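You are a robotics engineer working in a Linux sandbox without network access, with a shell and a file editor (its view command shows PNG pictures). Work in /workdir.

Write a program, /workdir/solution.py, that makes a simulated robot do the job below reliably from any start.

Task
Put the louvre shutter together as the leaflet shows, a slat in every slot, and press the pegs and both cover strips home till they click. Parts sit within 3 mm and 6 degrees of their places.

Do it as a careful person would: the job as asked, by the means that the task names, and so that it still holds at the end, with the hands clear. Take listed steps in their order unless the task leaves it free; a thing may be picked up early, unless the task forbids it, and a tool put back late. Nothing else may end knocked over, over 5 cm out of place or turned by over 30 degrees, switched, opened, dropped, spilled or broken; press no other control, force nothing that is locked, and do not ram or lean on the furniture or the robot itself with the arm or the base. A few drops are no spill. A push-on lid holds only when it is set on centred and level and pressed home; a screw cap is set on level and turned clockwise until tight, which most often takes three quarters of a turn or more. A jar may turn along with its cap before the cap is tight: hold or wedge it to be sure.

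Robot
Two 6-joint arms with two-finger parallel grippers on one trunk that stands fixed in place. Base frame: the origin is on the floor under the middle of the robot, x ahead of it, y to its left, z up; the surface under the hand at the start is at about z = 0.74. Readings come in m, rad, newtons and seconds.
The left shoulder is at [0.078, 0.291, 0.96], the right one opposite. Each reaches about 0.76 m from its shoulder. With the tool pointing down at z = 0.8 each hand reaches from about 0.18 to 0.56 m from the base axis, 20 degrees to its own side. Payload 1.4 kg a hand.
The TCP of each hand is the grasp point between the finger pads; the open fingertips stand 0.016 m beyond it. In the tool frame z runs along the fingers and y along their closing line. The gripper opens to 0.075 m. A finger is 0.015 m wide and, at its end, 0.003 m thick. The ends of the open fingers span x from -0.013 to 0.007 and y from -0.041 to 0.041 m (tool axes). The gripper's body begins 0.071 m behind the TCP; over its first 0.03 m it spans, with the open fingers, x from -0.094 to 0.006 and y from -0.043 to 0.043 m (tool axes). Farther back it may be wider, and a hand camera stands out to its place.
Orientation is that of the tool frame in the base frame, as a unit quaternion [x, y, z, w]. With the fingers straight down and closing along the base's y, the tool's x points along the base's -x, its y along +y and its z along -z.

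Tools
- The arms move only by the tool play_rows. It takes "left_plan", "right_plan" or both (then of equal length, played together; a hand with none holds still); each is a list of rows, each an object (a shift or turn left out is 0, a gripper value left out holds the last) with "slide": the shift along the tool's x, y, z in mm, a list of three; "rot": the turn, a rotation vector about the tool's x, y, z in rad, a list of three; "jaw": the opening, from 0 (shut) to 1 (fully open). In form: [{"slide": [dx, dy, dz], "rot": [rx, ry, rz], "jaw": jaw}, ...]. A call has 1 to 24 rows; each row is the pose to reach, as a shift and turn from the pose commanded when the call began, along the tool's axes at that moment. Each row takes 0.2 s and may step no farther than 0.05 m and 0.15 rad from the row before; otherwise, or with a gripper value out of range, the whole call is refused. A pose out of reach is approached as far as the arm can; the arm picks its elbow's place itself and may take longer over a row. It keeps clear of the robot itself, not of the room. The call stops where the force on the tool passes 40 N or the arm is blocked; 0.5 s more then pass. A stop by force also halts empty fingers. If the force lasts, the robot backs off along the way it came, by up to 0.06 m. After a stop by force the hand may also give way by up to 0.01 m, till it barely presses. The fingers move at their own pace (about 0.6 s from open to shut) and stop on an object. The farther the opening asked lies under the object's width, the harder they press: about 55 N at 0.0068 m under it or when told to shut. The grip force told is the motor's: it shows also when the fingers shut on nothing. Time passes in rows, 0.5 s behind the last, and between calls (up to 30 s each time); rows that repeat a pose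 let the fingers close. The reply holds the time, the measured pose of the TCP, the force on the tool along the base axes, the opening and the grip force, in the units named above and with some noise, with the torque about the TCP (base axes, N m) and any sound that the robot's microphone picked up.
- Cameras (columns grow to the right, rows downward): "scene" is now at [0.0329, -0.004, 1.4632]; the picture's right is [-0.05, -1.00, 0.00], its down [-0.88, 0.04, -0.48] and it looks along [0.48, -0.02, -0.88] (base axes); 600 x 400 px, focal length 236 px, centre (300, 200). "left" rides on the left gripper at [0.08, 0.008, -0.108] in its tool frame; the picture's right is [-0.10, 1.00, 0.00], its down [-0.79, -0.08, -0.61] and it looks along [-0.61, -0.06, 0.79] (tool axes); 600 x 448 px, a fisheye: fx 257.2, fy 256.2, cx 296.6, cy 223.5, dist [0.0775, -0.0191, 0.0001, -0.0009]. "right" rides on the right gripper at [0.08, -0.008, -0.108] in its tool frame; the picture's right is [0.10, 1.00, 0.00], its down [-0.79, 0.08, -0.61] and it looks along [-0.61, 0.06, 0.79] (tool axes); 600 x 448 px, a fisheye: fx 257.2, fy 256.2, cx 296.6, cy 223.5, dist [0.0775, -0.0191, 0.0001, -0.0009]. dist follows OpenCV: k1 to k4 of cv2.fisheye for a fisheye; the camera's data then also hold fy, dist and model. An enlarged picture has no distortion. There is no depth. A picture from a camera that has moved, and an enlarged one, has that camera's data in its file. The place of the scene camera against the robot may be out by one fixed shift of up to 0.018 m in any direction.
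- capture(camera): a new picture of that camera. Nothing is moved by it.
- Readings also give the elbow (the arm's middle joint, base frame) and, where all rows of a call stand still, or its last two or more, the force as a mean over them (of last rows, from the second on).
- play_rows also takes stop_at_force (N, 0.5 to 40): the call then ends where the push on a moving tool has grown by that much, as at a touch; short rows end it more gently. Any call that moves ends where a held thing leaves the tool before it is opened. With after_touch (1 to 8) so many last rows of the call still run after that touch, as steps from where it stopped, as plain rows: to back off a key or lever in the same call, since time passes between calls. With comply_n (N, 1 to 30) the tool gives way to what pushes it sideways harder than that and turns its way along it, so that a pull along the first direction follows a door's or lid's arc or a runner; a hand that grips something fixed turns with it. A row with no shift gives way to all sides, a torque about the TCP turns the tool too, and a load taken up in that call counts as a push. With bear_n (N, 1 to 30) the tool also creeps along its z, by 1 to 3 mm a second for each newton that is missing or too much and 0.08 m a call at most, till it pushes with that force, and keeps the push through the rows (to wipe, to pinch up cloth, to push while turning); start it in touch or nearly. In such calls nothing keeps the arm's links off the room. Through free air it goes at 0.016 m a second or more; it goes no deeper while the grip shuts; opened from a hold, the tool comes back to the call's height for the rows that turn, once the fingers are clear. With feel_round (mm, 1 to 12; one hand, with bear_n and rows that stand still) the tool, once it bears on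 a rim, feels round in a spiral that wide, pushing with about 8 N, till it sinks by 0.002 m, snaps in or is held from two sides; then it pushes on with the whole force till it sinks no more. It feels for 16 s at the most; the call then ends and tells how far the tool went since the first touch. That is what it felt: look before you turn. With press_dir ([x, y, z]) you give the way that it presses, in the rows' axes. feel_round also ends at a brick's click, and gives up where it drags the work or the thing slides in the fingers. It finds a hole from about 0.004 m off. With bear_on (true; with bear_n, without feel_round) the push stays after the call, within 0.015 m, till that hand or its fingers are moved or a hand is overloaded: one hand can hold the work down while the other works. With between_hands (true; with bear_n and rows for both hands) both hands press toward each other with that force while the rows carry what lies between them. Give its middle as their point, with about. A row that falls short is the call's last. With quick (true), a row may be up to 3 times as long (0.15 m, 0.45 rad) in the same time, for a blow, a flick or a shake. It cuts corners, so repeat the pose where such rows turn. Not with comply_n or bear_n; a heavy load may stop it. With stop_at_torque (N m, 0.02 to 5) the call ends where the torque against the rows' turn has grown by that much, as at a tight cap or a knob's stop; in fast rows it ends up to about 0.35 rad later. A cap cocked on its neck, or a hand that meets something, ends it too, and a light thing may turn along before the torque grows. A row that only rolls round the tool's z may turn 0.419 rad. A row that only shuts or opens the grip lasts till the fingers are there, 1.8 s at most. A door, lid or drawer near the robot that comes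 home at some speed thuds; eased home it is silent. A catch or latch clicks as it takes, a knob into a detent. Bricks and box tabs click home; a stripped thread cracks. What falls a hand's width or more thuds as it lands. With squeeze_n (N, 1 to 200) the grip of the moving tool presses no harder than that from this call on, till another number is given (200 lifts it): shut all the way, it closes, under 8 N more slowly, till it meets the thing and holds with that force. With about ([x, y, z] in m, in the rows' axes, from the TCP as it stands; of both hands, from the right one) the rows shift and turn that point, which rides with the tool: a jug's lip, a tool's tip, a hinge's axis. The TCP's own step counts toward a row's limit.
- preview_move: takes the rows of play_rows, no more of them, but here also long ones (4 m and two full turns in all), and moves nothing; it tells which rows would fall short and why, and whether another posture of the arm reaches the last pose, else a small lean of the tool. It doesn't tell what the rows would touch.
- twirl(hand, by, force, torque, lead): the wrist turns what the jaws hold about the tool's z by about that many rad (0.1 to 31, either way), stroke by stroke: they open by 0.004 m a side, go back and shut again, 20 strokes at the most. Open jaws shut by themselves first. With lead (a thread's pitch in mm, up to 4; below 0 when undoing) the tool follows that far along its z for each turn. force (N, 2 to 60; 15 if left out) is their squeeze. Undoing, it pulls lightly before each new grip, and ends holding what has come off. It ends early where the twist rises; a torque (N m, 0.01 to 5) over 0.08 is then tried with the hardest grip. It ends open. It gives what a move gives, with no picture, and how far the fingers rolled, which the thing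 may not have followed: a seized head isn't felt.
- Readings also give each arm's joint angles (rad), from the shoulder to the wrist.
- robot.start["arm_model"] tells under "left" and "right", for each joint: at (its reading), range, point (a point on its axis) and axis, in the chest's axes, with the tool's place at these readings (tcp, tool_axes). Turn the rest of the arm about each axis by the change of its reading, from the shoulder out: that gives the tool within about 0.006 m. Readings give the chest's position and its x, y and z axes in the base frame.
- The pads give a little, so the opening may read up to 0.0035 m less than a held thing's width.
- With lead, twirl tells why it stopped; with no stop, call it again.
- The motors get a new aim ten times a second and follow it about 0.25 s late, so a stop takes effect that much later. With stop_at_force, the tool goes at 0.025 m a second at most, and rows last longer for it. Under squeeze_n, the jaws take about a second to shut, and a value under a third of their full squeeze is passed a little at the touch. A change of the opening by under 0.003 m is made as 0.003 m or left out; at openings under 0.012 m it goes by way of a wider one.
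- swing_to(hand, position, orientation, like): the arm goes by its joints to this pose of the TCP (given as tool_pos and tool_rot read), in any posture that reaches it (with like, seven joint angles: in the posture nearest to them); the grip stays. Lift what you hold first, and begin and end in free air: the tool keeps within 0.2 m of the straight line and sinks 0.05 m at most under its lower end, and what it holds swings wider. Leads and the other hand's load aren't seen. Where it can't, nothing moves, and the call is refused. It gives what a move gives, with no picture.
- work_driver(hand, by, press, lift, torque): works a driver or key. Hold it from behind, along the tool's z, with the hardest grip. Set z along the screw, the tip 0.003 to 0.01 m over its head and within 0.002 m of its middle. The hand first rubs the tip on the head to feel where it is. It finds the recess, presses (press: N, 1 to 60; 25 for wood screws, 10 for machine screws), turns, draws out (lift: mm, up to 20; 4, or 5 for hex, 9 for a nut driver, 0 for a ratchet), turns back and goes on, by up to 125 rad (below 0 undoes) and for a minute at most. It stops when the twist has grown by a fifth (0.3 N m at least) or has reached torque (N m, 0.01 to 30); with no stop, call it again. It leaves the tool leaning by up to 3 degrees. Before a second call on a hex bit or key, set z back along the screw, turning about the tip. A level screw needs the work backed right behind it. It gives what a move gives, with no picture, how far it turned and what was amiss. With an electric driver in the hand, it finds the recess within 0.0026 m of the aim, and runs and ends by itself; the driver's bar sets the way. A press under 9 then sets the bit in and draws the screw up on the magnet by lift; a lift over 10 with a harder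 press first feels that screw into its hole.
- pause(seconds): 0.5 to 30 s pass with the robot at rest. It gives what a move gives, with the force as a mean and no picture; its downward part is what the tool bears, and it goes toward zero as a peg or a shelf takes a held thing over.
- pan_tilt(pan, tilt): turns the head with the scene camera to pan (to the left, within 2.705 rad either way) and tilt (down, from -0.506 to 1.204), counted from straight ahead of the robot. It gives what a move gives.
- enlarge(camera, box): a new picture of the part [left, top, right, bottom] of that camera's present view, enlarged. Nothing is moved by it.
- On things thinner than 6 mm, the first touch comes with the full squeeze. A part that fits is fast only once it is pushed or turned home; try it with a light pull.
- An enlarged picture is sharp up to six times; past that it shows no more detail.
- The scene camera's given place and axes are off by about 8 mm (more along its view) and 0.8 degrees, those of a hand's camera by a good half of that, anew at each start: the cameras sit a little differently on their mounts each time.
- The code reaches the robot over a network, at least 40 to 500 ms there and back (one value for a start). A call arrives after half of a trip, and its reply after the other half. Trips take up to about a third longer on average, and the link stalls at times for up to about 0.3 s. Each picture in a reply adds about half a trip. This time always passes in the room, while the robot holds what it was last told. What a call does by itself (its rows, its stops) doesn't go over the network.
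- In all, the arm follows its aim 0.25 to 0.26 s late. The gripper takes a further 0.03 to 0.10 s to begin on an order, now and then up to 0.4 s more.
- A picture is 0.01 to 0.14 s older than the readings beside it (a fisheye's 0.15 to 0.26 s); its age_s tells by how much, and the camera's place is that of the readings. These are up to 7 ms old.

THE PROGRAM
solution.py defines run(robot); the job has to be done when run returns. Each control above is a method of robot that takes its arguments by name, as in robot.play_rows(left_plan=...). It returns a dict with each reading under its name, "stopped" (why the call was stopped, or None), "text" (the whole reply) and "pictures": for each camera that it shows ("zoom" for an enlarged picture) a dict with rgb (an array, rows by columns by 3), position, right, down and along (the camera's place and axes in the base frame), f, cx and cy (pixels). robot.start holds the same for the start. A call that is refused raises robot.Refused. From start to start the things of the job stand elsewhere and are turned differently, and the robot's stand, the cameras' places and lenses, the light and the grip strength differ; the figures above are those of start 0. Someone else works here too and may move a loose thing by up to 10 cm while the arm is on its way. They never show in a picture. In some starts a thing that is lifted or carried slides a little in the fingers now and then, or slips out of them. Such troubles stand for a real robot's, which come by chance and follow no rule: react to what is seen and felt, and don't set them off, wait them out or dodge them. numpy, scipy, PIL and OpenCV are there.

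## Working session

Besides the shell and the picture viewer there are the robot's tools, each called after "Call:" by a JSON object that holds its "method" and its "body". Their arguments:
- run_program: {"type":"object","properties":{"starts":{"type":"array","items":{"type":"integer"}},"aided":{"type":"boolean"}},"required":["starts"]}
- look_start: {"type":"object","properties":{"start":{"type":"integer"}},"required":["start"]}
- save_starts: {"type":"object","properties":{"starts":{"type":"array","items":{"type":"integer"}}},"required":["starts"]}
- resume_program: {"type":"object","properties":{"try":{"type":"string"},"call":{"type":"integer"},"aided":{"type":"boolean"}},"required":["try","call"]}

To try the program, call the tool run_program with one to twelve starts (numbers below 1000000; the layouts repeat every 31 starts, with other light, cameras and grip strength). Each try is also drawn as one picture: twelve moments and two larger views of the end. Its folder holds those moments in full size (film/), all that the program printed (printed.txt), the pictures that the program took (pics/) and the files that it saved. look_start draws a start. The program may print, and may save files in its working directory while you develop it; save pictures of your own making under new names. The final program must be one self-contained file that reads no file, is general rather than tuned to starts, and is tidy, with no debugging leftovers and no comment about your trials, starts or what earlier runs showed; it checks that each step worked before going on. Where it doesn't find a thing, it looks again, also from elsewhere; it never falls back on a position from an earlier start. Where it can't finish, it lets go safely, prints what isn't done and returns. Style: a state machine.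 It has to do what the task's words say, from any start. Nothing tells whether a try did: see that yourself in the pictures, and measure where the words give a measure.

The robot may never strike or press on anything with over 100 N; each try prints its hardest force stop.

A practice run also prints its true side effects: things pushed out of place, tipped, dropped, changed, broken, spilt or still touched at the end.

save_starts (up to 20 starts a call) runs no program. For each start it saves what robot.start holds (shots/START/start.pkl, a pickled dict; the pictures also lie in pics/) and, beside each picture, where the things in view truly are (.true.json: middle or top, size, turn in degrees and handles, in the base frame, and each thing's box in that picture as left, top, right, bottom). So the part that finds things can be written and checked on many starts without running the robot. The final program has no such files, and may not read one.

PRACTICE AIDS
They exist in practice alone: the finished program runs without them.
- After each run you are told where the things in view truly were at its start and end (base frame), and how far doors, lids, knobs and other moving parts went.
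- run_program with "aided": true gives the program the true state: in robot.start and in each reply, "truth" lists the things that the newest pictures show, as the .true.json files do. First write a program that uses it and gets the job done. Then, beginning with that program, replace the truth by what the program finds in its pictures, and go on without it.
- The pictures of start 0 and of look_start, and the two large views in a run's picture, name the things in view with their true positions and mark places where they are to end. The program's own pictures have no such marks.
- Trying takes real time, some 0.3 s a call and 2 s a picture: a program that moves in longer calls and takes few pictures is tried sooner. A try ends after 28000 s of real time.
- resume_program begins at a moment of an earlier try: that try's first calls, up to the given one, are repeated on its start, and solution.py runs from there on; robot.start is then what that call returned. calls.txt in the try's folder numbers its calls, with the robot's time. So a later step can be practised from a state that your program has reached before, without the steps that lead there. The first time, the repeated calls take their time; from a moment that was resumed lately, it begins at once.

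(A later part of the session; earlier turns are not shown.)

View /workdir/runs/041_start73/film.png

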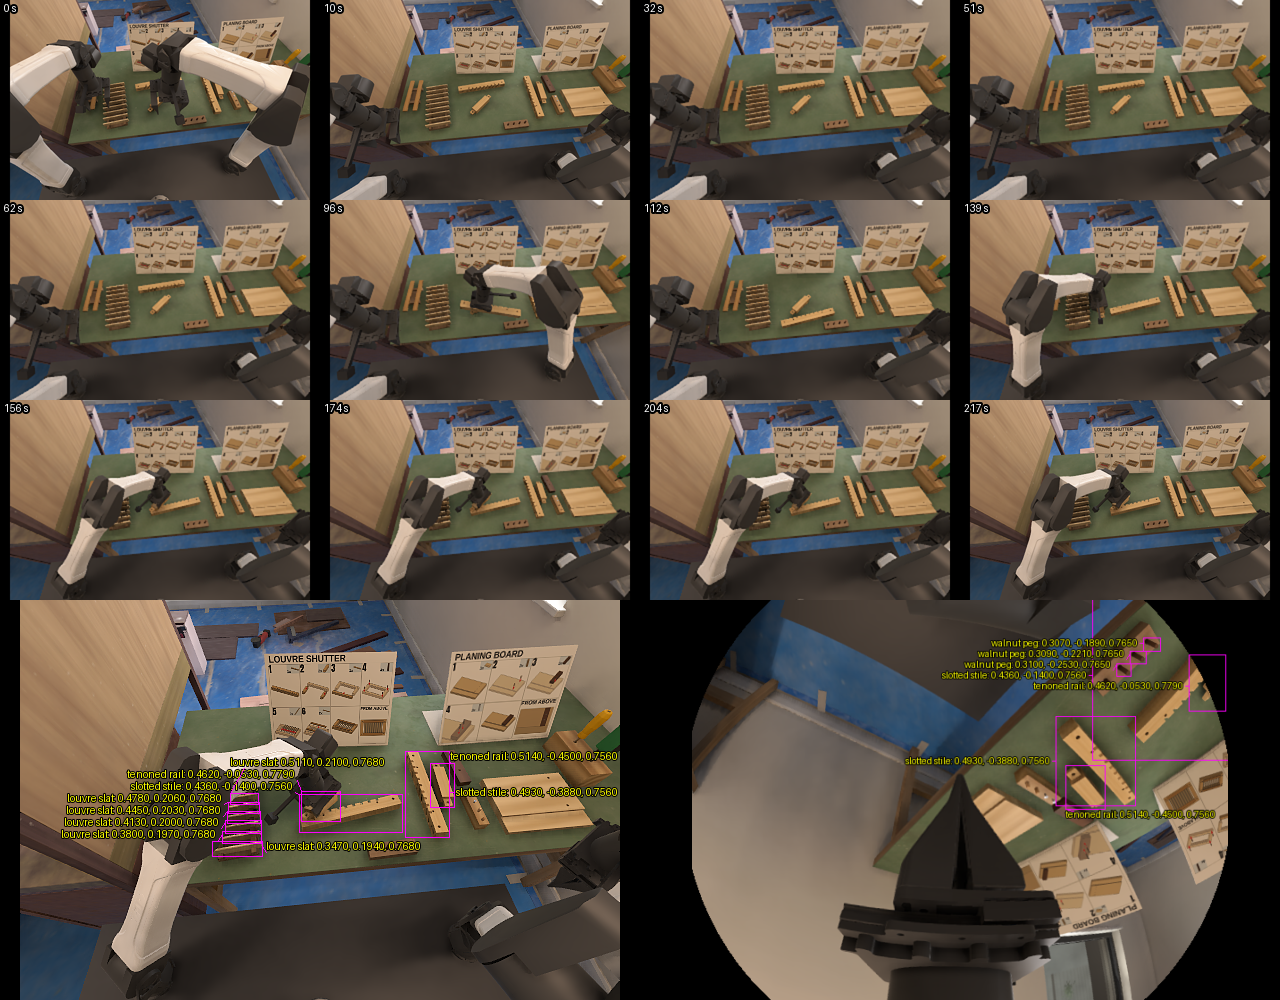

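```bash
cd /workdir; cat src/i_work.py
```

```text
# ---------------------------------------------------------------- the hands' skills

HOVER = 0.07
PRESS = (10, 16, 21, 25, 29)
STUCK = {'peg': 11 * MM, 'slat': 30 * MM, 'strip': 4.5 * MM}  # standing out farther, a part has missed its way
SUNK = -4.5 * MM  # fingers that go deeper than this have not met the part
SLID, SWUNG, COCKED = np.array([(2.5, 0, 1, 0, 25, 0), (4, 0, 3, 0, 150, 0), (0, 0, 2, 250, 0, 0)]) * MM


class Worker:
    """Takes, carries and presses parts, looking with the hand's camera before each fine move."""

    def __init__(self, cell, planner):
        self.cell, self.kit, self.planner = cell, cell.kit, planner

    def travel(self, hand, goal, jaw=None):
        hand.go(self.planner.route(hand, goal), jaw=jaw, hold=2)

    def hover(self, hand, T, jaw=None):
        self.travel(hand, raised(hand.arm.joints_for(T), HOVER), jaw)

    def park(self, hand):
        if np.abs(hand.arm.q - hand.rest).max() > 0.1:
            self.travel(hand, hand.rest)

    def withdraw(self, hand):
        """Takes a hand out of close quarters by the way it came."""
        way_out, hand.way_out = hand.way_out, None
        if way_out:
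            hand.relax()
            hand.line(*way_out, free=False, hold=2)

    def look(self, hand, parts, around=None):
        """Tells for each part whether the hand's camera sees it where it is believed to be."""
        view = self.cell.hand_view(hand, around)
        SEEN.clear()  #dbg
        seen = self.cell.see_all(view, parts)
        print(NCALL[0], hand.name[0], 'look', *SEEN)  #dbg
        return seen

    def confirm(self, hand, part):
        """Makes sure that a part is where it is believed to be; if that is unclear, its neighbours vouch for it.

        A hand that misses bars time after time has to be calibrated anew.
        """
        seen = self.look(hand, self.neighbours(part))
        if seen[part] is False or True not in seen.values():
            hand.misses += part.bulky
            hand.calibrated &= hand.misses < 2
            if True in seen.values() or len(seen) == 1:
                self.kit.lose(part)
            raise Setback(f'the {part.name} is not where it was expected')
        hand.misses = 0

    def check_frame(self, seen):
        """Makes sure that the frame is in its place; what a hand's picture leaves open, the scene camera tells."""
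        verdicts = [verdict for part, verdict in seen.items() if part.seat and part.bulky]
        if set(verdicts) <= {None}:
            verdicts = list(self.cell.see_all(self.cell.frame_view(), self.landmarks(self.kit.seats[0])).values())
        if verdicts.count(True) <= verdicts.count(False):
            raise Setback('the frame is not where it was')

    def check_grip(self, hand):
        if not hand.holds():
            raise Setback(f'the {hand.held.name} is not in the fingers')

    def find_held(self, hand, view, landmarks=()):
        """Looks at a part that may have slid in the fingers; if that does not explain the picture, it has swung."""
        part = hand.held
        self.check_grip(hand)
        SEEN.clear()  #dbg
        if part.name != 'peg' or self.cell.fit(view, part).score < 0.85:
            hand.doubt_grip(SLID)
        fit = self.cell.fit(view, part)
        if fit.score < 0.75:
            self.cell.fit_wider(view, fit, lambda: hand.doubt_grip(SWUNG))
        seen = self.cell.see_all(view, [part, *landmarks])
        print(NCALL[0], hand.name[0], 'look held' if view.camera is hand.camera else 'look SCENE', *SEEN)  #dbg
        return seen

    def calibrate(self, hand):
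        """Finds the errors of an arm and its camera from a look at the bars, all at once and then one by one."""
        cell = self.cell
        if hand.width > OPENING - 2 * MM:
            cell.find_fingers(hand)
        for y in (0.1, 0.2, 0.0):
            hand.arm.forget()
            self.travel(hand, hand.arm.joints_for(tool_down(0, (0.42, y * hand.side, 0.88))))
            view = cell.hand_view(hand)
            shown = {bar: len(cell.outline(view, bar).edges) for bar in self.kit.bars if bar.known()}
            bars = sorted(shown, key=shown.get, reverse=True)
            together = cell.fit_together(view, bars)
            SEEN.clear(); SEEN.append(f'together:{together.score:.2f}/{together.count}')  #dbg
            if together.score > 0.4:
                together.accept(looseness=8)
            seen = [cell.see(view, bar, 0.6) for bar in bars if shown[bar] > 30]
            print(NCALL[0], 'calibrate', *SEEN)  #dbg
            if seen.count(True) > max(seen.count(False), 1):
                hand.calibrated, hand.misses = True, 0
                return
        hand.arm.forget()
        raise Setback(f'the {hand.name} camera does not find the bars')

    def neighbours(self, part):
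        """The part and those next to it, to steady the belief before the part itself is looked at."""
        if part.seat:
            return [bar for bar in self.landmarks(part.seat) if bar is not part] + [part]
        mates = [p for p in self.kit.carried_by(part.parent) if part.parent and p is not part]
        mates.sort(key=lambda p: norm((p.world() - part.world())[:3, 3]))
        return [part.parent] * (part.parent is self.kit.holder) + [part] + mates[:2]

    def landmarks(self, seat):
        """What shows where a seat is."""
        return sorted((part for part in self.kit.bars if part.seat), key=lambda part: part is not seat.host)

    @staticmethod
    def surroundings(part, margin):
        """Points round a peg, for an enlarged picture; larger parts need none."""
        if part.name == 'peg':
            return apply(part.world(), block(part.shape.half + margin * np.array([1, 1, 0.3])))
        return None

    def grasp(self, move):
        hand, part, grasp = move.hand, move.part, move.grasp

        def goal(out):
            return part.world() @ grasp.taken @ shift(z=-out)

        clear = (31 if part.bulky else 17) * MM
        self.hover(hand, goal(clear), grasp.opening)
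        self.confirm(hand, part)
        for _ in range(3):
            hand.line(goal(clear + 7 * MM), goal(clear), hold=2)
            if self.look(hand, [part], self.surroundings(part, 22 * MM))[part] is False:
                self.confirm(hand, part)
            hand.way_out = [goal(clear)]
            hand.line(goal(clear - 2 * MM), goal(0), pace=6 * MM, force=-1.2 * EZ * part.astray, free=False)
            miss = twist(goal(0), hand.tool())
            say(hand, 'at grasp', mm(miss))  #dbg
            if norm(miss[:3]) < (8 if part.astray else 5) * MM:
                break
            part.doubt(on_plane(2 * MM, 0.01))
        else:
            raise Setback(f'the fingers do not get round the {part.name}')
        hand.grip(SHUT)
        part.origin = part.parent, part.T @ grasp.turn
        part.put(hand.arm, inv(grasp.held @ from_twist(miss * (1, 0, 1, 0, 1, 0))), np.zeros(6))
        hand.held, hand.way_out = part, None
        hand.doubt_grip(np.array([1.2, 0.3, 0.8 + 10 * abs(grasp.roll), 8, 15, 5]) * MM * (1 + part.astray))
        if part.astray and part.name == 'strip' and hand.width > hand.span() - 0.3 * MM:
            hand.doubt_grip(COCKED)

    def fetch(self, move):
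        hand, part = move.hand, move.part
        self.grasp(move)
        if not part.seat:
            hand.line(shift(z=26 * MM) @ hand.tool(), pace=7 * MM)
        self.check_grip(hand)
        if part.name == 'strip':
            self.look(hand, [part])

    def release(self, hand, parent, T, sigma):
        """Lets the held part go, believing it at a pose, and draws the fingers back."""
        part, opening = hand.held, hand.span() + (7 if hand.held.name == 'slat' else 12) * MM
        hand.relax()
        part.place(parent, T, sigma)
        part.last, hand.held, hand.way_out = T[:3, 3], None, None
        hand.grip(opening)
        hand.line(hand.tool() @ shift(z=-(36 if part.bulky else 20) * MM), free=False, hold=2)

    def lower(self, hand, target):
        """Brings the held part down on the bench and lets it go."""
        part = hand.held

        def goal(up):
            return shift(z=up) @ target @ inv(part.T)

        self.hover(hand, goal(20 * MM))
        self.find_held(hand, self.cell.hand_view(hand))
        hand.way_out = [goal(20 * MM)]
        hand.line(goal(15 * MM), goal(6 * MM))
        hand.line(goal(0), pace=4 * MM, force=-(1.5 + part.weight) * EZ, free=False)
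        say(hand, 'laid', mm(twist(goal(0), hand.tool())))  #dbg
        if (hand.tool() - goal(0))[2, 3] > 10 * MM:
            raise Setback(f'the {part.name} has come down on something')
        moved = part.world() @ inv(target)
        T = flat(*part.world()[:2, 3], target[2, 3], yaw_of(moved)) @ pose(target[:3, :3])
        self.release(hand, None, T, np.zeros(6))
        part.shoved(SHOVED)

    def lay(self, hand, target):
        part = hand.held
        self.lower(hand, target)
        if part.bulky:
            part.lie(part.quarters)
        self.confirm(hand, part)

    def tip(self, hand, target):
        """Sets the held bar on an edge and lets it tip over; where it comes to lie has to be looked for."""
        bar = hand.held
        self.lower(hand, target)
        self.kit.lose(bar)
        hand.way_out = [shift(z=up) @ hand.tool() @ shift(z=-15 * MM) for up in (0, 40 * MM)]

    def set_down(self, hand):
        """Lowers the held part where the hand is, till it meets something, and lets it go."""
        part = hand.held
        height = apply(part.world(), block(part.shape.half))[:, 2].min() - TABLE
        hand.drive(hand.straight([shift(z=-height) @ hand.tool()], 10 * MM), stop_at_force=8)
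        self.release(hand, None, part.world(), SHOVED)
        self.kit.lose(part)

    def draw(self, move):
        """Slides the rack along by one of its slats."""
        hand, slat, rack = move.hand, move.part, self.kit.rack
        way, lift = (move.target - slat.world())[:3, 3], shift(z=3 * MM)
        self.grasp(move)
        start = hand.tool()
        try:
            self.check_grip(hand)
            hand.line(lift @ start, shift(*way) @ lift @ start, pace=8 * MM, force=1.5 * unit(way), free=False, hold=2)
        finally:
            moved = unit(way) * (unit(way) @ (hand.tool() - start)[:3, 3])
            say(hand, 'drawn', mm(way), mm((hand.tool() - start)[:3, 3]))  #dbg
            self.kit.drawn -= moved[0]
            rack.place(None, shift(*moved) @ rack.world(), SHOVED)
            self.release(hand, rack, rack.world() @ slat.origin[1], Kit.IN_RACK)
        if True not in self.look(hand, self.neighbours(slat)).values():
            raise Setback('the slat rack is not where it was drawn')

    def drag(self, move):
        """Slides the frame over the bench by its first stile."""
        hand, stile = move.hand, move.part
        self.grasp(move)
        try:
            self.check_grip(hand)
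            hand.line(move.target @ inv(stile.T), pace=5 * MM, free=False, hold=2)
        finally:
            say(hand, 'dragged', mm(twist(move.target, stile.world())))  #dbg
            self.release(hand, None, flat(*stile.world()[:2, 3], BAR_Z, yaw_of(stile.world())), SHOVED)
            self.kit.shove(2)
        self.check_frame(self.look(hand, self.landmarks(stile.seat)))

    def square(self, move):
        """Slides a stile along by one of its pegs, pushing ever harder till it lies level with the other."""
        hand, seat, first = move.hand, move.seat, self.kit.stiles[0]
        self.grasp(move)
        self.check_grip(hand)
        start, way = hand.tool(), first.world()[:3, 0] * self.kit.racking() * (1 if seat.host is first else -1)
        for force in np.arange(0, 5, 0.3):
            if (hand.tool() - start)[:3, 3] @ unit(way) < norm(way) - 0.5 * MM:
                hand.push(shift(*way) @ start, force * unit(way))
                say(hand, 'squaring', round(force, 1), mm(way), mm((hand.tool() - start)[:3, 3]))  #dbg
        self.release(hand, seat.host, self.kit.seat_pose(seat) @ seat.turn, Kit.IN_HOLDER)
        self.kit.shove(1.5)
        self.look(hand, self.landmarks(seat))

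    def rake(self, move):
        """Draws a bar nearer with the back of a finger that lies on its far edge."""
        hand, bar = move.hand, move.part
        way = (move.target - bar.world())[:3, 3]

        def goal(up):
            return shift(z=up) @ bar.world() @ move.grasp.taken

        self.hover(hand, goal(20 * MM), SHUT)
        self.confirm(hand, bar)
        hand.line(goal(22 * MM), goal(12 * MM))
        hand.way_out = [goal(25 * MM)]
        hand.line(goal(0), pace=4 * MM, force=-2.5 * EZ, free=False)
        say(hand, 'on the edge', mm((hand.tool() - goal(0))[:3, 3]))  #dbg
        hand.line(shift(*way) @ goal(0), pace=6 * MM, force=(1 + bar.weight) * unit(way) - 2.5 * EZ, free=False)
        say(hand, 'raked', mm(way), mm((hand.tool() - goal(0))[:3, 3]))  #dbg
        moved = unit(way) * (unit(way) @ (hand.tool() - goal(0))[:3, 3])
        bar.place(None, shift(*moved) @ bar.world(), on_plane(8 * MM, 0.08))
        hand.way_out = [shift(z=25 * MM) @ hand.tool()]
        self.withdraw(hand)
        self.confirm(hand, bar)

    def touch(self, hand, part, local, landmarks):
        """Sets the shut fingers on a part."""
        def goal(out):
            return part.world() @ local @ shift(z=-out)

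        self.hover(hand, goal(12 * MM), SHUT)
        self.check_frame(self.look(hand, landmarks))
        hand.line(goal(14 * MM), goal(6 * MM))
        hand.way_out = [goal(22 * MM)]
        hand.line(goal(4 * MM), goal(-3 * MM), pace=4 * MM, free=False)

    def brace(self, hand, seat, bulks):
        """Holds the first stile down with a hand's fingertips, if the other arm leaves room for it."""
        cost, local = self.planner.bracing(hand, seat, self.kit.layout(self.cell.other(hand).held), bulks)
        print('brace', round(cost, 1), mm(local[:3, 3]))  #dbg
        if np.isfinite(cost):
            self.touch(hand, seat.host, local, self.landmarks(seat))
            hand.push(hand.tool(), -22 * EZ)
            say(hand, 'braced', mm(twist(seat.host.world() @ local, hand.tool())))  #dbg
            seat.host.doubt(on_plane(1.5 * MM, 0.008))
        return bool(np.isfinite(cost))

    def tamp(self, move, forces):
        """Presses on a part with the fingertips, ever harder till it snaps or is home.

        Tells how far it stands out, by the light pushes, as the fingertips give under hard ones.
        Where they slip off a slat, the picture has to tell.
        """
        hand, seat, part, local, snaps = move.hand, move.seat, move.part, move.grasp.taken, self.cell.snaps
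        self.touch(hand, part, local, self.landmarks(seat) + [part])
        home, way = self.kit.seat_pose(seat) @ seat.turn @ local, seat.direction()
        proud = np.inf

        def miss():
            return apply(hand.tool(), FINGERTIP * EZ) - apply(home, FINGERTIP * EZ)

        for force in forces:
            hand.push(shift(*(3 * MM + miss() @ way) * way) @ home, force * way)
            say(hand, 'tamped', force, mm(-miss() @ way), mm(twist(home, hand.tool())))  #dbg
            proud = min(proud, -miss() @ way) if force < 26 else proud
            if (self.cell.snaps > snaps or norm(np.cross(miss(), way)) > 9 * MM
                    or (force > 15 and proud > STUCK[seat.name]) or (seat.name == 'slat' and proud < MM)):
                break
        seat.snaps += self.cell.snaps - snaps
        self.withdraw(hand)
        self.kit.settle(seat, 0 if seat.snaps else proud)
        self.kit.shove(0.6)
        seen = self.look(hand, self.landmarks(seat) + [part])[part]
        print('   to go', mm(self.kit.to_go(seat, part)))  #dbg
        return self.kit.to_go(seat, part) if proud < SUNK and seen and seat.name == 'slat' else proud


Knack = collections.namedtuple('Knack', 'bite light firm short rock')
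KNACKS = {'rail': Knack(6 * MM, 4, 6, 0.0, (0, 0.025, 0.012)),
          'stile': Knack(6 * MM, 5, 7, 0.0, (0.025, 0, 0.004)),
          'peg': Knack(8 * MM, 0, 4, 4 * MM, (0, 0, 0)),
          'slat': Knack(10 * MM, 0, 3, 0.7 * MM, (0, 0, 0)),
          'strip': Knack(5.5 * MM, 4, 5, 3 * MM, (0.02, 0, 0.008))}


class Fitting:
    """Brings the part that a hand holds into a seat.

    Its knack tells how deep it is once it has surely entered, the pushes (N) for entering and for
    going on, how far short of home the fingers may leave it, and how to rock it when it sticks.
    `bias` is how far aside the part is meant to go, and `drift` how far aside the arm is seen to trail.
    """
    PROBES = np.array([0, 0, 0, 1.8, -1.8, 3.5, -3.5]) * MM

    def __init__(self, worker, move):
        self.worker, self.kit, self.cell = worker, worker.kit, worker.cell
        self.hand, self.seat, self.part = move.hand, move.seat, move.part
        self.knack, self.eyes = KNACKS[self.part.name], [self.hand]
        self.bias, self.drift = np.zeros((2, 3))
        self.level = self.part in self.kit.bars
        self.bearing = (1 + self.part.weight) * self.level
        ends = self.part.grasps.turns
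        off = inv(self.kit.seat_pose(self.seat)) @ (self.part.world() if self.part.seat else move.target)
        self.seat.turn = ends[(ends * off).sum((1, 2)).argmax()]

    def run(self):
        if self.part.seat:
            self.brace()
            self.send_home()
            return self.let_go()
        self.arrive()
        self.brace()
        for attempt, probe in enumerate(self.PROBES):
            self.line_up(probe, low=(3.5 if attempt % 2 else 2.3) * MM)
            if self.enter() and self.send_home():
                return self.let_go()
            self.back_off(second_opinion=attempt > 0)
        raise Setback(f'the {self.part.name} does not enter its seat')

    def goal(self, out, rock=0):
        """The tool's pose with the part that far out; a slight lean is let be, as mending it stirs up friction."""
        part, seat = self.part, self.seat
        T = shift(*self.bias - self.drift) @ self.kit.seat_pose(seat, bool(part.seat)) @ seat.outside(out) @ seat.turn
        most = np.array([0.012, 0.01, min(0.25 * MM / part.shape.half[0], 0.012)]) * (0.4 if part.seat else 1)
        lean, foot = np.clip(twist(T, part.world())[3:], -most, most), shift(z=-part.shape.half[2])
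        return T @ foot @ turn(*lean + rock * np.array(self.knack.rock)) @ inv(foot) @ inv(part.T)

    def to_go(self):
        return self.kit.to_go(self.seat, self.part)

    def across(self, vector):
        way = self.seat.direction()
        return (vector - way * (vector @ way)) * (1, 1, not self.level)

    def miss(self):
        """How far the part is beside the line along which it is meant to go."""
        return self.across((self.hand.tool() - self.goal(0))[:3, 3] - self.drift)

    def aim_off(self, share):
        self.drift = np.clip(self.drift + share * self.miss(), -4 * MM, 4 * MM)

    def landmarks(self):
        return [bar for bar in self.worker.landmarks(self.seat) if bar is not self.part]

    def look(self):
        for eye in self.eyes:
            self.worker.look(eye, [self.part] + self.landmarks(), self.worker.surroundings(self.part, 35 * MM))

    def viewpoint(self, T):
        """The tool pose nearest to T, across the stiles, where the held part's near end shows before the bench."""
        hand, part, across = self.hand, self.part, self.seat.host.world()[:3, 1]
        box = block(part.shape.half)
        end = apply(part.T, box[box[:, 0] * part.T[0, 0] > 0])
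        wood = [(p.shape, U) for p, U in self.kit.layout(part).items() if {'slat'} != {p.name, part.name} <= PALE]
        for aside in sorted(np.arange(-60, 61, 5) * MM, key=abs):
            U = shift(*aside * across) @ T
            eye = apply(U, hand.mount[:3, 3])
            rays = unit(apply(U, end) - eye)
            if (leeway(hand.arm.rough_joints(U)) > 0.1
                    and all(np.isinf(first_hit(eye, rays, shape, W, 6 * MM)).all() for shape, W in wood)):
                return U
        return T

    def arrive(self, second_opinion=False):
        """Looks at the part and its seat from a little above it, on request with the scene camera as well."""
        hand, seat, worker = self.hand, self.seat, self.worker
        q = raised(hand.arm.joints_for(shift(z=25 * MM * self.level) @ self.goal(seat.depth + 8 * MM)), HOVER)
        if self.part.name in ('slat', 'strip'):
            q = hand.arm.joints_for(self.viewpoint(hand.arm.pose_at(q)))
        worker.travel(hand, q)
        worker.check_frame(worker.find_held(hand, self.cell.hand_view(hand), self.landmarks()))
        if second_opinion:
            view = self.cell.scene_view(apply(self.part.world(), block(self.part.shape.half + 30 * MM)))
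            worker.find_held(hand, view, self.landmarks())

    def brace(self):
        hand, other = self.hand, self.cell.other(self.hand)
        if self.level:
            bulks = [hand.bulk(T) for T in (None, self.goal(self.seat.depth), self.goal(0))]
            self.eyes += [other] * self.worker.brace(other, self.seat, bulks)
            if not self.part.seat:
                hand.line(shift(z=8 * MM) @ self.goal(self.seat.depth + 11 * MM))

    def line_up(self, probe, low):
        """Brings the part before the mouth; a slat comes in a little low, where its slot's floor guides it."""
        hand, slat = self.hand, self.part.name == 'slat'
        ready = self.seat.depth + (6 * MM + low if slat else 4 * MM)
        aside, up = unit(self.across(hand.tool()[:3, 0])), unit(self.across(EZ))
        self.bias = probe * aside * (not self.level) - low * up * slat
        for _ in range(4):
            hand.line(self.goal(ready + 7 * MM), self.goal(ready), pace=7 * MM, free=not self.level, hold=2)
            self.aim_off(0.4)
            self.look()
            say(hand, 'ready', mm(np.r_[self.miss() @ hand.tool()[:3, :3], self.drift @ hand.tool()[:3, :3]]))  #dbg
            if norm(self.miss()) < (1.8 if slat else 1.3) * MM or (self.level and self.to_go() < self.seat.depth):
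                break
        hand.way_out = [self.goal(ready), shift(z=25 * MM) @ self.goal(ready)]

    def slide(self, until, most, stuck=False):
        """Slides the part on; where it sticks, rocks it and pushes harder, up to a limit.

        Bars slide on the bench, which brings them to the height of their mates.
        """
        hand, way = self.hand, self.seat.direction()
        stiffness, force, stride = 1 / (hand.give(way) ** 2 @ STIFFNESS), 0.3 * self.bearing, 15 * MM
        for _ in range(14):
            before = self.to_go()
            if before < until + MM:
                return True
            aim, rocked = max(before - stride, until - MM), stuck or not any(self.knack.rock)
            rocks = (1, -1, 1, -1, 0) if stuck and any(self.knack.rock) else (0,)
            hand.line(self.goal(before - MM), *(self.goal(aim, rock) for rock in rocks),
                      force=force * way - self.bearing * EZ, pace=4 * MM, free=False)
            after = self.to_go()
            say(hand, 'slide', round(force, 1), len(rocks), mm(after), mm(twist(self.goal(after), hand.tool())))  #dbg
            stuck = before - after < max(0.4 * (before - aim), 0.7 * MM)
            if stuck and rocked and force >= most:
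                break
            force = np.clip(force + max(0.6 * stiffness * (after - aim), 1.2 * stuck), 0, most)
            longest = 15 * MM if force < most or not most else 4 * MM
            stride = MM if stuck else np.clip(2 * (before - after), 3 * MM, longest)
        return self.to_go() < until + MM

    def enter(self):
        """Tells whether the part goes in. A stile may give way to a bar, and the fingers may walk down a strip."""
        inside = self.seat.depth - self.knack.bite
        for _ in range(3):
            arrived = self.slide(max(inside - 2 * MM, 3 * MM), self.knack.light)
            if self.level or not arrived:
                self.kit.shove()
                if self.part.name == 'strip':
                    self.hand.doubt_grip(np.array([1.5, 0, 3, 0, 30, 0]) * MM)
                self.look()
            if not (arrived and inside <= self.to_go() < self.seat.depth - 2 * MM):
                break
        if self.to_go() < inside:
            self.seat.fill(self.part)
        return self.to_go() < inside

    def feel_top(self):
        """A peg that has missed its hole stands on the stile, which tells how far it reaches out of the fingers."""
        part, way, beyond = self.part, self.seat.direction(), self.seat.depth - self.to_go()
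        H = np.r_[way, np.cross(part.world()[:3, 3], way)] @ (part.jacobian() - self.seat.host.jacobian())
        self.cell.belief.update(H[None] / (1.5 * MM), [-beyond / (1.5 * MM)])

    def back_off(self, second_opinion):
        """A peg or strip that has missed stays where it came down, which tells how to aim the next time."""
        self.worker.check_grip(self.hand)
        if self.seat.name in ('peg', 'strip'):
            print('   miss', mm(self.miss()), mm(self.to_go()))  #dbg
            self.aim_off(0.5)
        if self.seat.name == 'peg' and not self.part.seat:
            self.feel_top()
        if self.part.seat:
            self.seat.vacate()
        self.hand.line(self.goal(self.seat.depth + 8 * MM), pace=6 * MM, free=False)
        self.kit.shove(0.5)
        if self.level or (self.part.name == 'peg' and not second_opinion):
            self.hand.doubt_grip(SLID / 2)
        else:
            self.arrive(second_opinion)

    def send_home(self):
        """Pushes the part as far as the fingers can take it; beside a rail they cannot follow a slat."""
        hand, seat, way, snaps = self.hand, self.seat, self.seat.direction(), self.cell.snaps
        short = max(self.knack.short, self.part.grasps.short, 21 * MM * (seat is self.kit.slat_seats[-1]))
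        self.bias = self.bias / 4
        self.slide(short, self.knack.firm)
        if self.level:
            self.square_up()
        for force in PRESS[:4] if seat.name == 'peg' and not self.part.astray else ():
            if self.cell.snaps == snaps and (force < 20 or self.to_go() < STUCK['peg']):
                hand.push(self.goal(max(self.to_go() - 3 * MM, 0)), force * way)
                say(hand, 'pressed', force, mm(self.to_go()), mm(twist(self.goal(0), hand.tool())))  #dbg
        seat.snaps += self.cell.snaps - snaps
        return seat.snaps or self.to_go() < {'slat': min(short + 10 * MM, 31 * MM), 'peg': 19.5 * MM}.get(seat.name, 1)

    def square_up(self):
        """The first stile gives way a little under the push, so the joint is looked at and mended."""
        for _ in range(4):
            self.hand.line(self.goal(self.to_go()), force=-self.bearing * EZ, pace=4 * MM, free=False, hold=2)
            self.kit.shove()
            self.look()
            say(self.hand, 'square', mm(self.to_go()), mm(self.kit.skew(self.seat, self.part)))  #dbg
            if self.to_go() < MM and self.kit.skew(self.seat, self.part) < 0.005:
                return
            self.slide(-0.5 * MM, self.knack.firm, stuck=True)

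    def let_go(self):
        hand, seat, part, worker = self.hand, self.seat, self.part, self.worker
        left = self.to_go()
        if len(self.eyes) > 1:
            hand.relax()
            worker.withdraw(self.eyes[1])
        worker.release(hand, seat.host, part.world(), SHOVED)
        self.kit.settle(seat, left)
        self.kit.shove(0.6)
        seen = [worker.look(eye, self.landmarks() + [part])[part] for eye in self.eyes]
        print('   seated', part.name, mm(left), mm(twist(seat.host.world() @ seat.local @ seat.turn, part.world())))  #dbg
        if False in seen and True not in seen and not seat.snaps:
            self.kit.lose(part)
            raise Setback(f'the {part.name} is not seen in its seat')
```

```bash
cd /workdir; python3 dev/pic.py 041_start73:35 041_start73:38 041_start73:45 041_start73:47 041_start73:50 041_start73:56; cat src/j_job.py
```

```text
# ---------------------------------------------------------------- the job

class Job:
    """The state machine: each state is a method that does its work and returns the next state."""
    MOST_SETBACKS = 7
    LOOKOUTS = [(x, y, BAR_Z + 0.05) for x in (0.55, 0.4) for y in (-0.35, 0.2, -0.08)]
    TAMPS = {'peg': [(0, PRESS)] * 5, 'slat': [(0, (1.5, 2.5, 4)), (0, (2, 4, 6)), (0, (3, 5, 7))],
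             'strip': [(0, PRESS[1:4]), (0, PRESS[1:]), (40 * MM, PRESS[1:]), (-40 * MM, PRESS[1:]), (0, PRESS[1:])]}

    def __init__(self, robot):
        self.cell = Cell(robot)
        self.kit, self.hands = self.cell.kit, self.cell.hands
        self.scene = self.planner = self.worker = self.site = self.seat = self.move = None
        self.setbacks, self.detours, self.returns, self.findings = (collections.Counter() for _ in range(4))
        self.lookouts, self.reviewed = [], False

    def run(self, state):
        while state:
            try:
                state = state()
            except Exception as trouble:
                print(f'Setback: {trouble}')
                print(traceback.format_exc()) if not isinstance(trouble, Setback) else None  #dbg
                self.setbacks[self.seat] += 1
                if self.setbacks[self.seat] > 1 and self.move and self.move.grasp and self.move.grasp.held is not None:
                    self.move.part.failures.append(self.move)
                spent = self.setbacks[self.seat] - self.MOST_SETBACKS
                state = self.recover if spent <= 0 else {1: self.give_up, 2: self.abandon}.get(spent, self.report)

    def clear_view(self):
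        """Takes the arms out of the scene camera's view, the left one straight back, as a wall stands beside it."""
        left, right = self.hands
        start, rest = forward(left.side, left.aim), forward(left.side, left.rest)
        left.play([inverse(left.side, between(start, rest, share)) for share in np.linspace(0.1, 1, 10)])
        right.play([right.rest])
        self.cell.call('pan_tilt', pan=-0.08, tilt=1.0)
        self.cell.call('pause', seconds=0.5)
        return self.survey

    def survey(self):
        self.scene = Survey(self.cell)
        places = [part.last for part in self.kit.missing() if part.last is not None]
        near = [(x + ahead, y, BAR_Z + 0.01) for x, y, _ in places for ahead in (0.06, -0.05, 0)]
        self.lookouts = self.LOOKOUTS + near
        return self.chart

    def chart(self):
        """Maps the bench and, once there are bars to do it by, calibrates the hands."""
        self.planner = Planner(self.cell, self.scene.bench())
        self.worker = Worker(self.cell, self.planner)
        for hand in self.hands:
            if not hand.calibrated and not hand.held and sum(bar.known() for bar in self.kit.bars) > 1:
                self.worker.calibrate(hand)
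                self.worker.park(hand)
        return self.search if self.kit.missing() and self.lookouts else self.prepare

    def search(self):
        """Looks for what is missing from elsewhere, with a hand's camera."""
        move = self.planner.leniently(self.planner.lookout, self.lookouts.pop())
        if move:
            self.worker.park(self.cell.other(move.hand))
            self.worker.travel(move.hand, move.hand.arm.joints_for(move.target))
            Survey(self.cell, move.hand, self.scene)
        return self.chart

    def prepare(self):
        """Chooses the site. Work goes on without a small part that has gone missing, as far as it can."""
        missing = [part for part in self.kit.missing() if part.bulky or part.found]
        if missing:
            raise Setback('not found: ' + ', '.join(part.name for part in missing))
        if self.kit.seats[0].part:
            return self.choose
        plan = self.planner.leniently(self.planner.choose_site, margins=(6 * MM, 0, -4 * MM))
        if not plan:
            raise Setback('there is no room for the shutter')
        self.site, self.move = plan
        return self.begin if self.move else self.choose

    def choose(self):
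        """Turns to the next seat. The work is looked over before the strips cover it, and at the end."""
        kit, planner = self.kit, self.planner
        self.seat = seat = next((seat for seat in kit.seats if not seat.done), None)
        hand = next((hand for hand in self.hands if hand.held), None)
        if seat and seat.part:
            return self.inspect
        if seat in (kit.seats[-2], None) and not self.reviewed and not hand:
            return self.review
        if seat is None:
            return self.report
        site = kit.stiles[0].world() if kit.seats[0].part else self.site
        drift = twist(self.site, site)
        movable = self.returns[seat] < 2 and seat in kit.seats[:9] and any(
            part.known() and not part.seat for part in kit.suiting(seat))
        adrift = max(norm(drift[:3]), 0.12 * abs(drift[5])) * movable
        if hand:
            self.move = planner.leniently(planner.going_on, hand, kit.layout(hand.held), site, seat)
            return self.begin
        if adrift > (12 if seat is kit.seats[1] else 18) * MM:
            return self.bring_back
        plans = [planner.delivery] * (self.detours[seat] > 5) + [planner.next_move] * (self.detours[seat] < 12)
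        self.move = next(filter(None, (planner.leniently(plan, kit.layout(), site, seat) for plan in plans)), None)
        self.detours[seat] += bool(self.move and not self.move.seat)
        return self.begin if self.move or adrift < 4 * MM else self.bring_back

    def bring_back(self):
        """Brings a frame that has wandered back to its site: a lone stile is laid anew, and more than that is slid."""
        self.returns[self.seat] += 1
        if self.seat is self.kit.seats[1]:
            self.kit.seats[0].vacate()
            return self.choose
        self.move = self.planner.leniently(self.planner.dragging, self.site)
        return self.begin if self.move else self.choose

    def begin(self):
        if not self.move:
            raise Setback(f'no hand can bring a {self.seat.name} to its place')
        if self.move.seat and self.move.part.quarters:
            raise Setback(f'no hand can turn the {self.seat.name} upright')
        self.reviewed = False
        self.worker.park(self.cell.other(self.move.hand))
        if self.move.skill in ('lay', 'tip', 'insert') and not self.move.hand.held:
            self.worker.fetch(self.move)
        return getattr(self, self.move.skill)

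    def rake(self):
        self.worker.rake(self.move)
        return self.choose

    def draw(self):
        self.worker.draw(self.move)
        return self.choose

    def drag(self):
        for joint in self.kit.frame_seats[1:] * (not all(seat.done for seat in self.kit.peg_seats)):
            joint.done, joint.mends = False, 0
        self.worker.drag(self.move)
        return self.choose

    def square(self):
        self.worker.square(self.move)
        return self.choose

    def lay(self):
        move = self.move
        self.worker.lay(move.hand, move.target)
        if move.seat:
            move.seat.fill(move.part)
        return self.choose

    def tip(self):
        self.worker.tip(self.move.hand, self.move.target)
        return self.recover

    def insert(self):
        Fitting(self.worker, self.move).run()
        return self.choose

    def inspect(self):
        """Judges how a part sits: it is done, or a joint has to be mended, or it has to be pressed home."""
        seat, part = self.seat, self.seat.part
        gap, skew = self.kit.to_go(seat, part), self.kit.skew(seat, part)
        print('   inspect', part.name, mm(gap), mm(skew), seat.snaps, seat.presses, seat.mends)  #dbg
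        if part in self.kit.bars:
            seat.done = seat.mends > 1 or (gap < 2.2 * MM and skew < 0.015)
            return self.choose if seat.done else self.mend(seat)
        seat.done = gap < 2.5 * MM and not seat.presses if part.name == 'slat' else seat.snaps > 0
        if seat.done:
            return self.choose
        if part.name == 'peg' and gap > STUCK['peg'] and seat.mends <= seat.presses:
            return self.mend(self.kit.frame_seats[-1])
        return self.press_home()

    def mend(self, joint):
        """Plans to take a bar where it sits and push it home once more."""
        self.seat.mends += 1
        self.move = self.planner.leniently(self.planner.transfer, joint.part, self.kit.layout(),
                                           self.kit.seat_pose(joint), joint)
        return self.begin if self.move else self.choose

    def press_home(self):
        tamps = self.TAMPS[self.seat.name]
        x, _ = tamps[min(self.seat.presses, len(tamps) - 1)]
        self.move = self.planner.leniently(self.planner.tamping, self.seat.part, x)
        return self.begin

    def tamp(self):
        """A part that stays far out has missed its seat, and one that the fingers do not meet is not there."""
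        seat, tamps = self.seat, self.TAMPS[self.seat.name]
        proud = self.worker.tamp(self.move, tamps[min(seat.presses, len(tamps) - 1)][1])
        seat.presses += 1
        there = proud > SUNK
        home = proud < 2.5 * MM if seat.name == 'slat' else proud < 1.3 * MM and seat.presses >= len(tamps)
        seat.done = (home and there) or seat.snaps > 0
        if seat.done or (there and seat.presses < len(tamps) and (proud < STUCK[seat.name] or seat.name == 'peg')):
            return self.choose
        if seat.name == 'strip' and proud > STUCK['strip'] and self.findings[seat] < 3:
            self.findings[seat] += 1
            seat.part.stray()
            seat.vacate()
            return self.choose
        self.kit.lose(seat.part)
        raise Setback(f'the {seat.name} does not go home')

    def review(self):
        """Looks the shutter over with the hands away; a frame that is askew and slats that stand out are seen to."""
        kit = self.kit
        for hand in self.hands:
            self.worker.park(hand)
        kit.shove()
        for seat in (seat for seat in kit.slat_seats if seat.part):
            seat.part.doubt(np.array([0, 0, 2, 0, 20, 0]) * MM)
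        SEEN.clear()  #dbg
        seen = self.cell.see_all(self.cell.frame_view(), [seat.part for seat in kit.seats if seat.part])
        print(NCALL[0], 'REVIEW', *SEEN, 'racking', mm(kit.racking()), 'to go', *(mm(kit.to_go(p.seat, p)) for p in seen))  #dbg
        self.worker.check_frame(seen)
        if abs(kit.racking()) > 1.7 * MM and self.findings['askew'] < 5:
            self.findings['askew'] += 1
            self.move = self.planner.leniently(self.planner.squaring)
            if self.move:
                return self.begin
        for seat in (seat for seat in kit.slat_seats if seat.part and self.findings[seat] < 2):
            if seen[seat.part] is False or kit.to_go(seat, seat.part) > 2.5 * MM:
                seat.done, seat.presses = False, 1
                self.findings[seat] += 1
        self.reviewed = True
        return self.choose

    def free_hands(self, lay_all):
        """What has entered its seat is left there; a held bar, or on request any held part, is laid back."""
        for hand in self.hands:
            if hand.held and hand.held.seat:
                hand.relax()
        for hand in sorted(self.hands, key=lambda hand: bool(hand.held)):
            part = hand.held
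            if part and part.seat:
                proud = self.kit.to_go(part.seat, part)
                self.worker.release(hand, part.seat.host, part.world(), SHOVED)
                self.kit.settle(part.seat, proud)
            elif part and not hand.holds():
                hand.grip(SHUT)
                if hand.width > 2.5 * MM:
                    self.worker.set_down(hand)
                hand.held = None
                self.kit.lose(part)
                on_drop(self, hand, part)  #dbg
            self.worker.withdraw(hand)
        for hand in sorted(self.hands, key=lambda hand: bool(hand.held)):
            if hand.held and (hand.held.bulky or lay_all):
                self.worker.lay(hand, self.planner.laying_back(hand))
            self.worker.park(hand)

    def recover(self):
        if self.worker:
            self.free_hands(lay_all=False)
        return self.survey

    def give_up(self):
        if self.worker:
            self.free_hands(lay_all=True)
        return self.report

    def abandon(self):
        for hand in self.hands:
            if hand.held:
                self.worker.set_down(hand)
        return self.report

    def report(self):
        left = collections.Counter(seat.name for seat in self.kit.seats if not seat.done)
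        if left:
            print('Not done: ' + ', '.join(f'{count} x {name}' for name, count in left.items()))
        else:
            print('The shutter is together.' if self.reviewed else 'Not done: the last check of the shutter')


def run(robot):
    job = Job(robot)
    job.run(job.clear_view)
```

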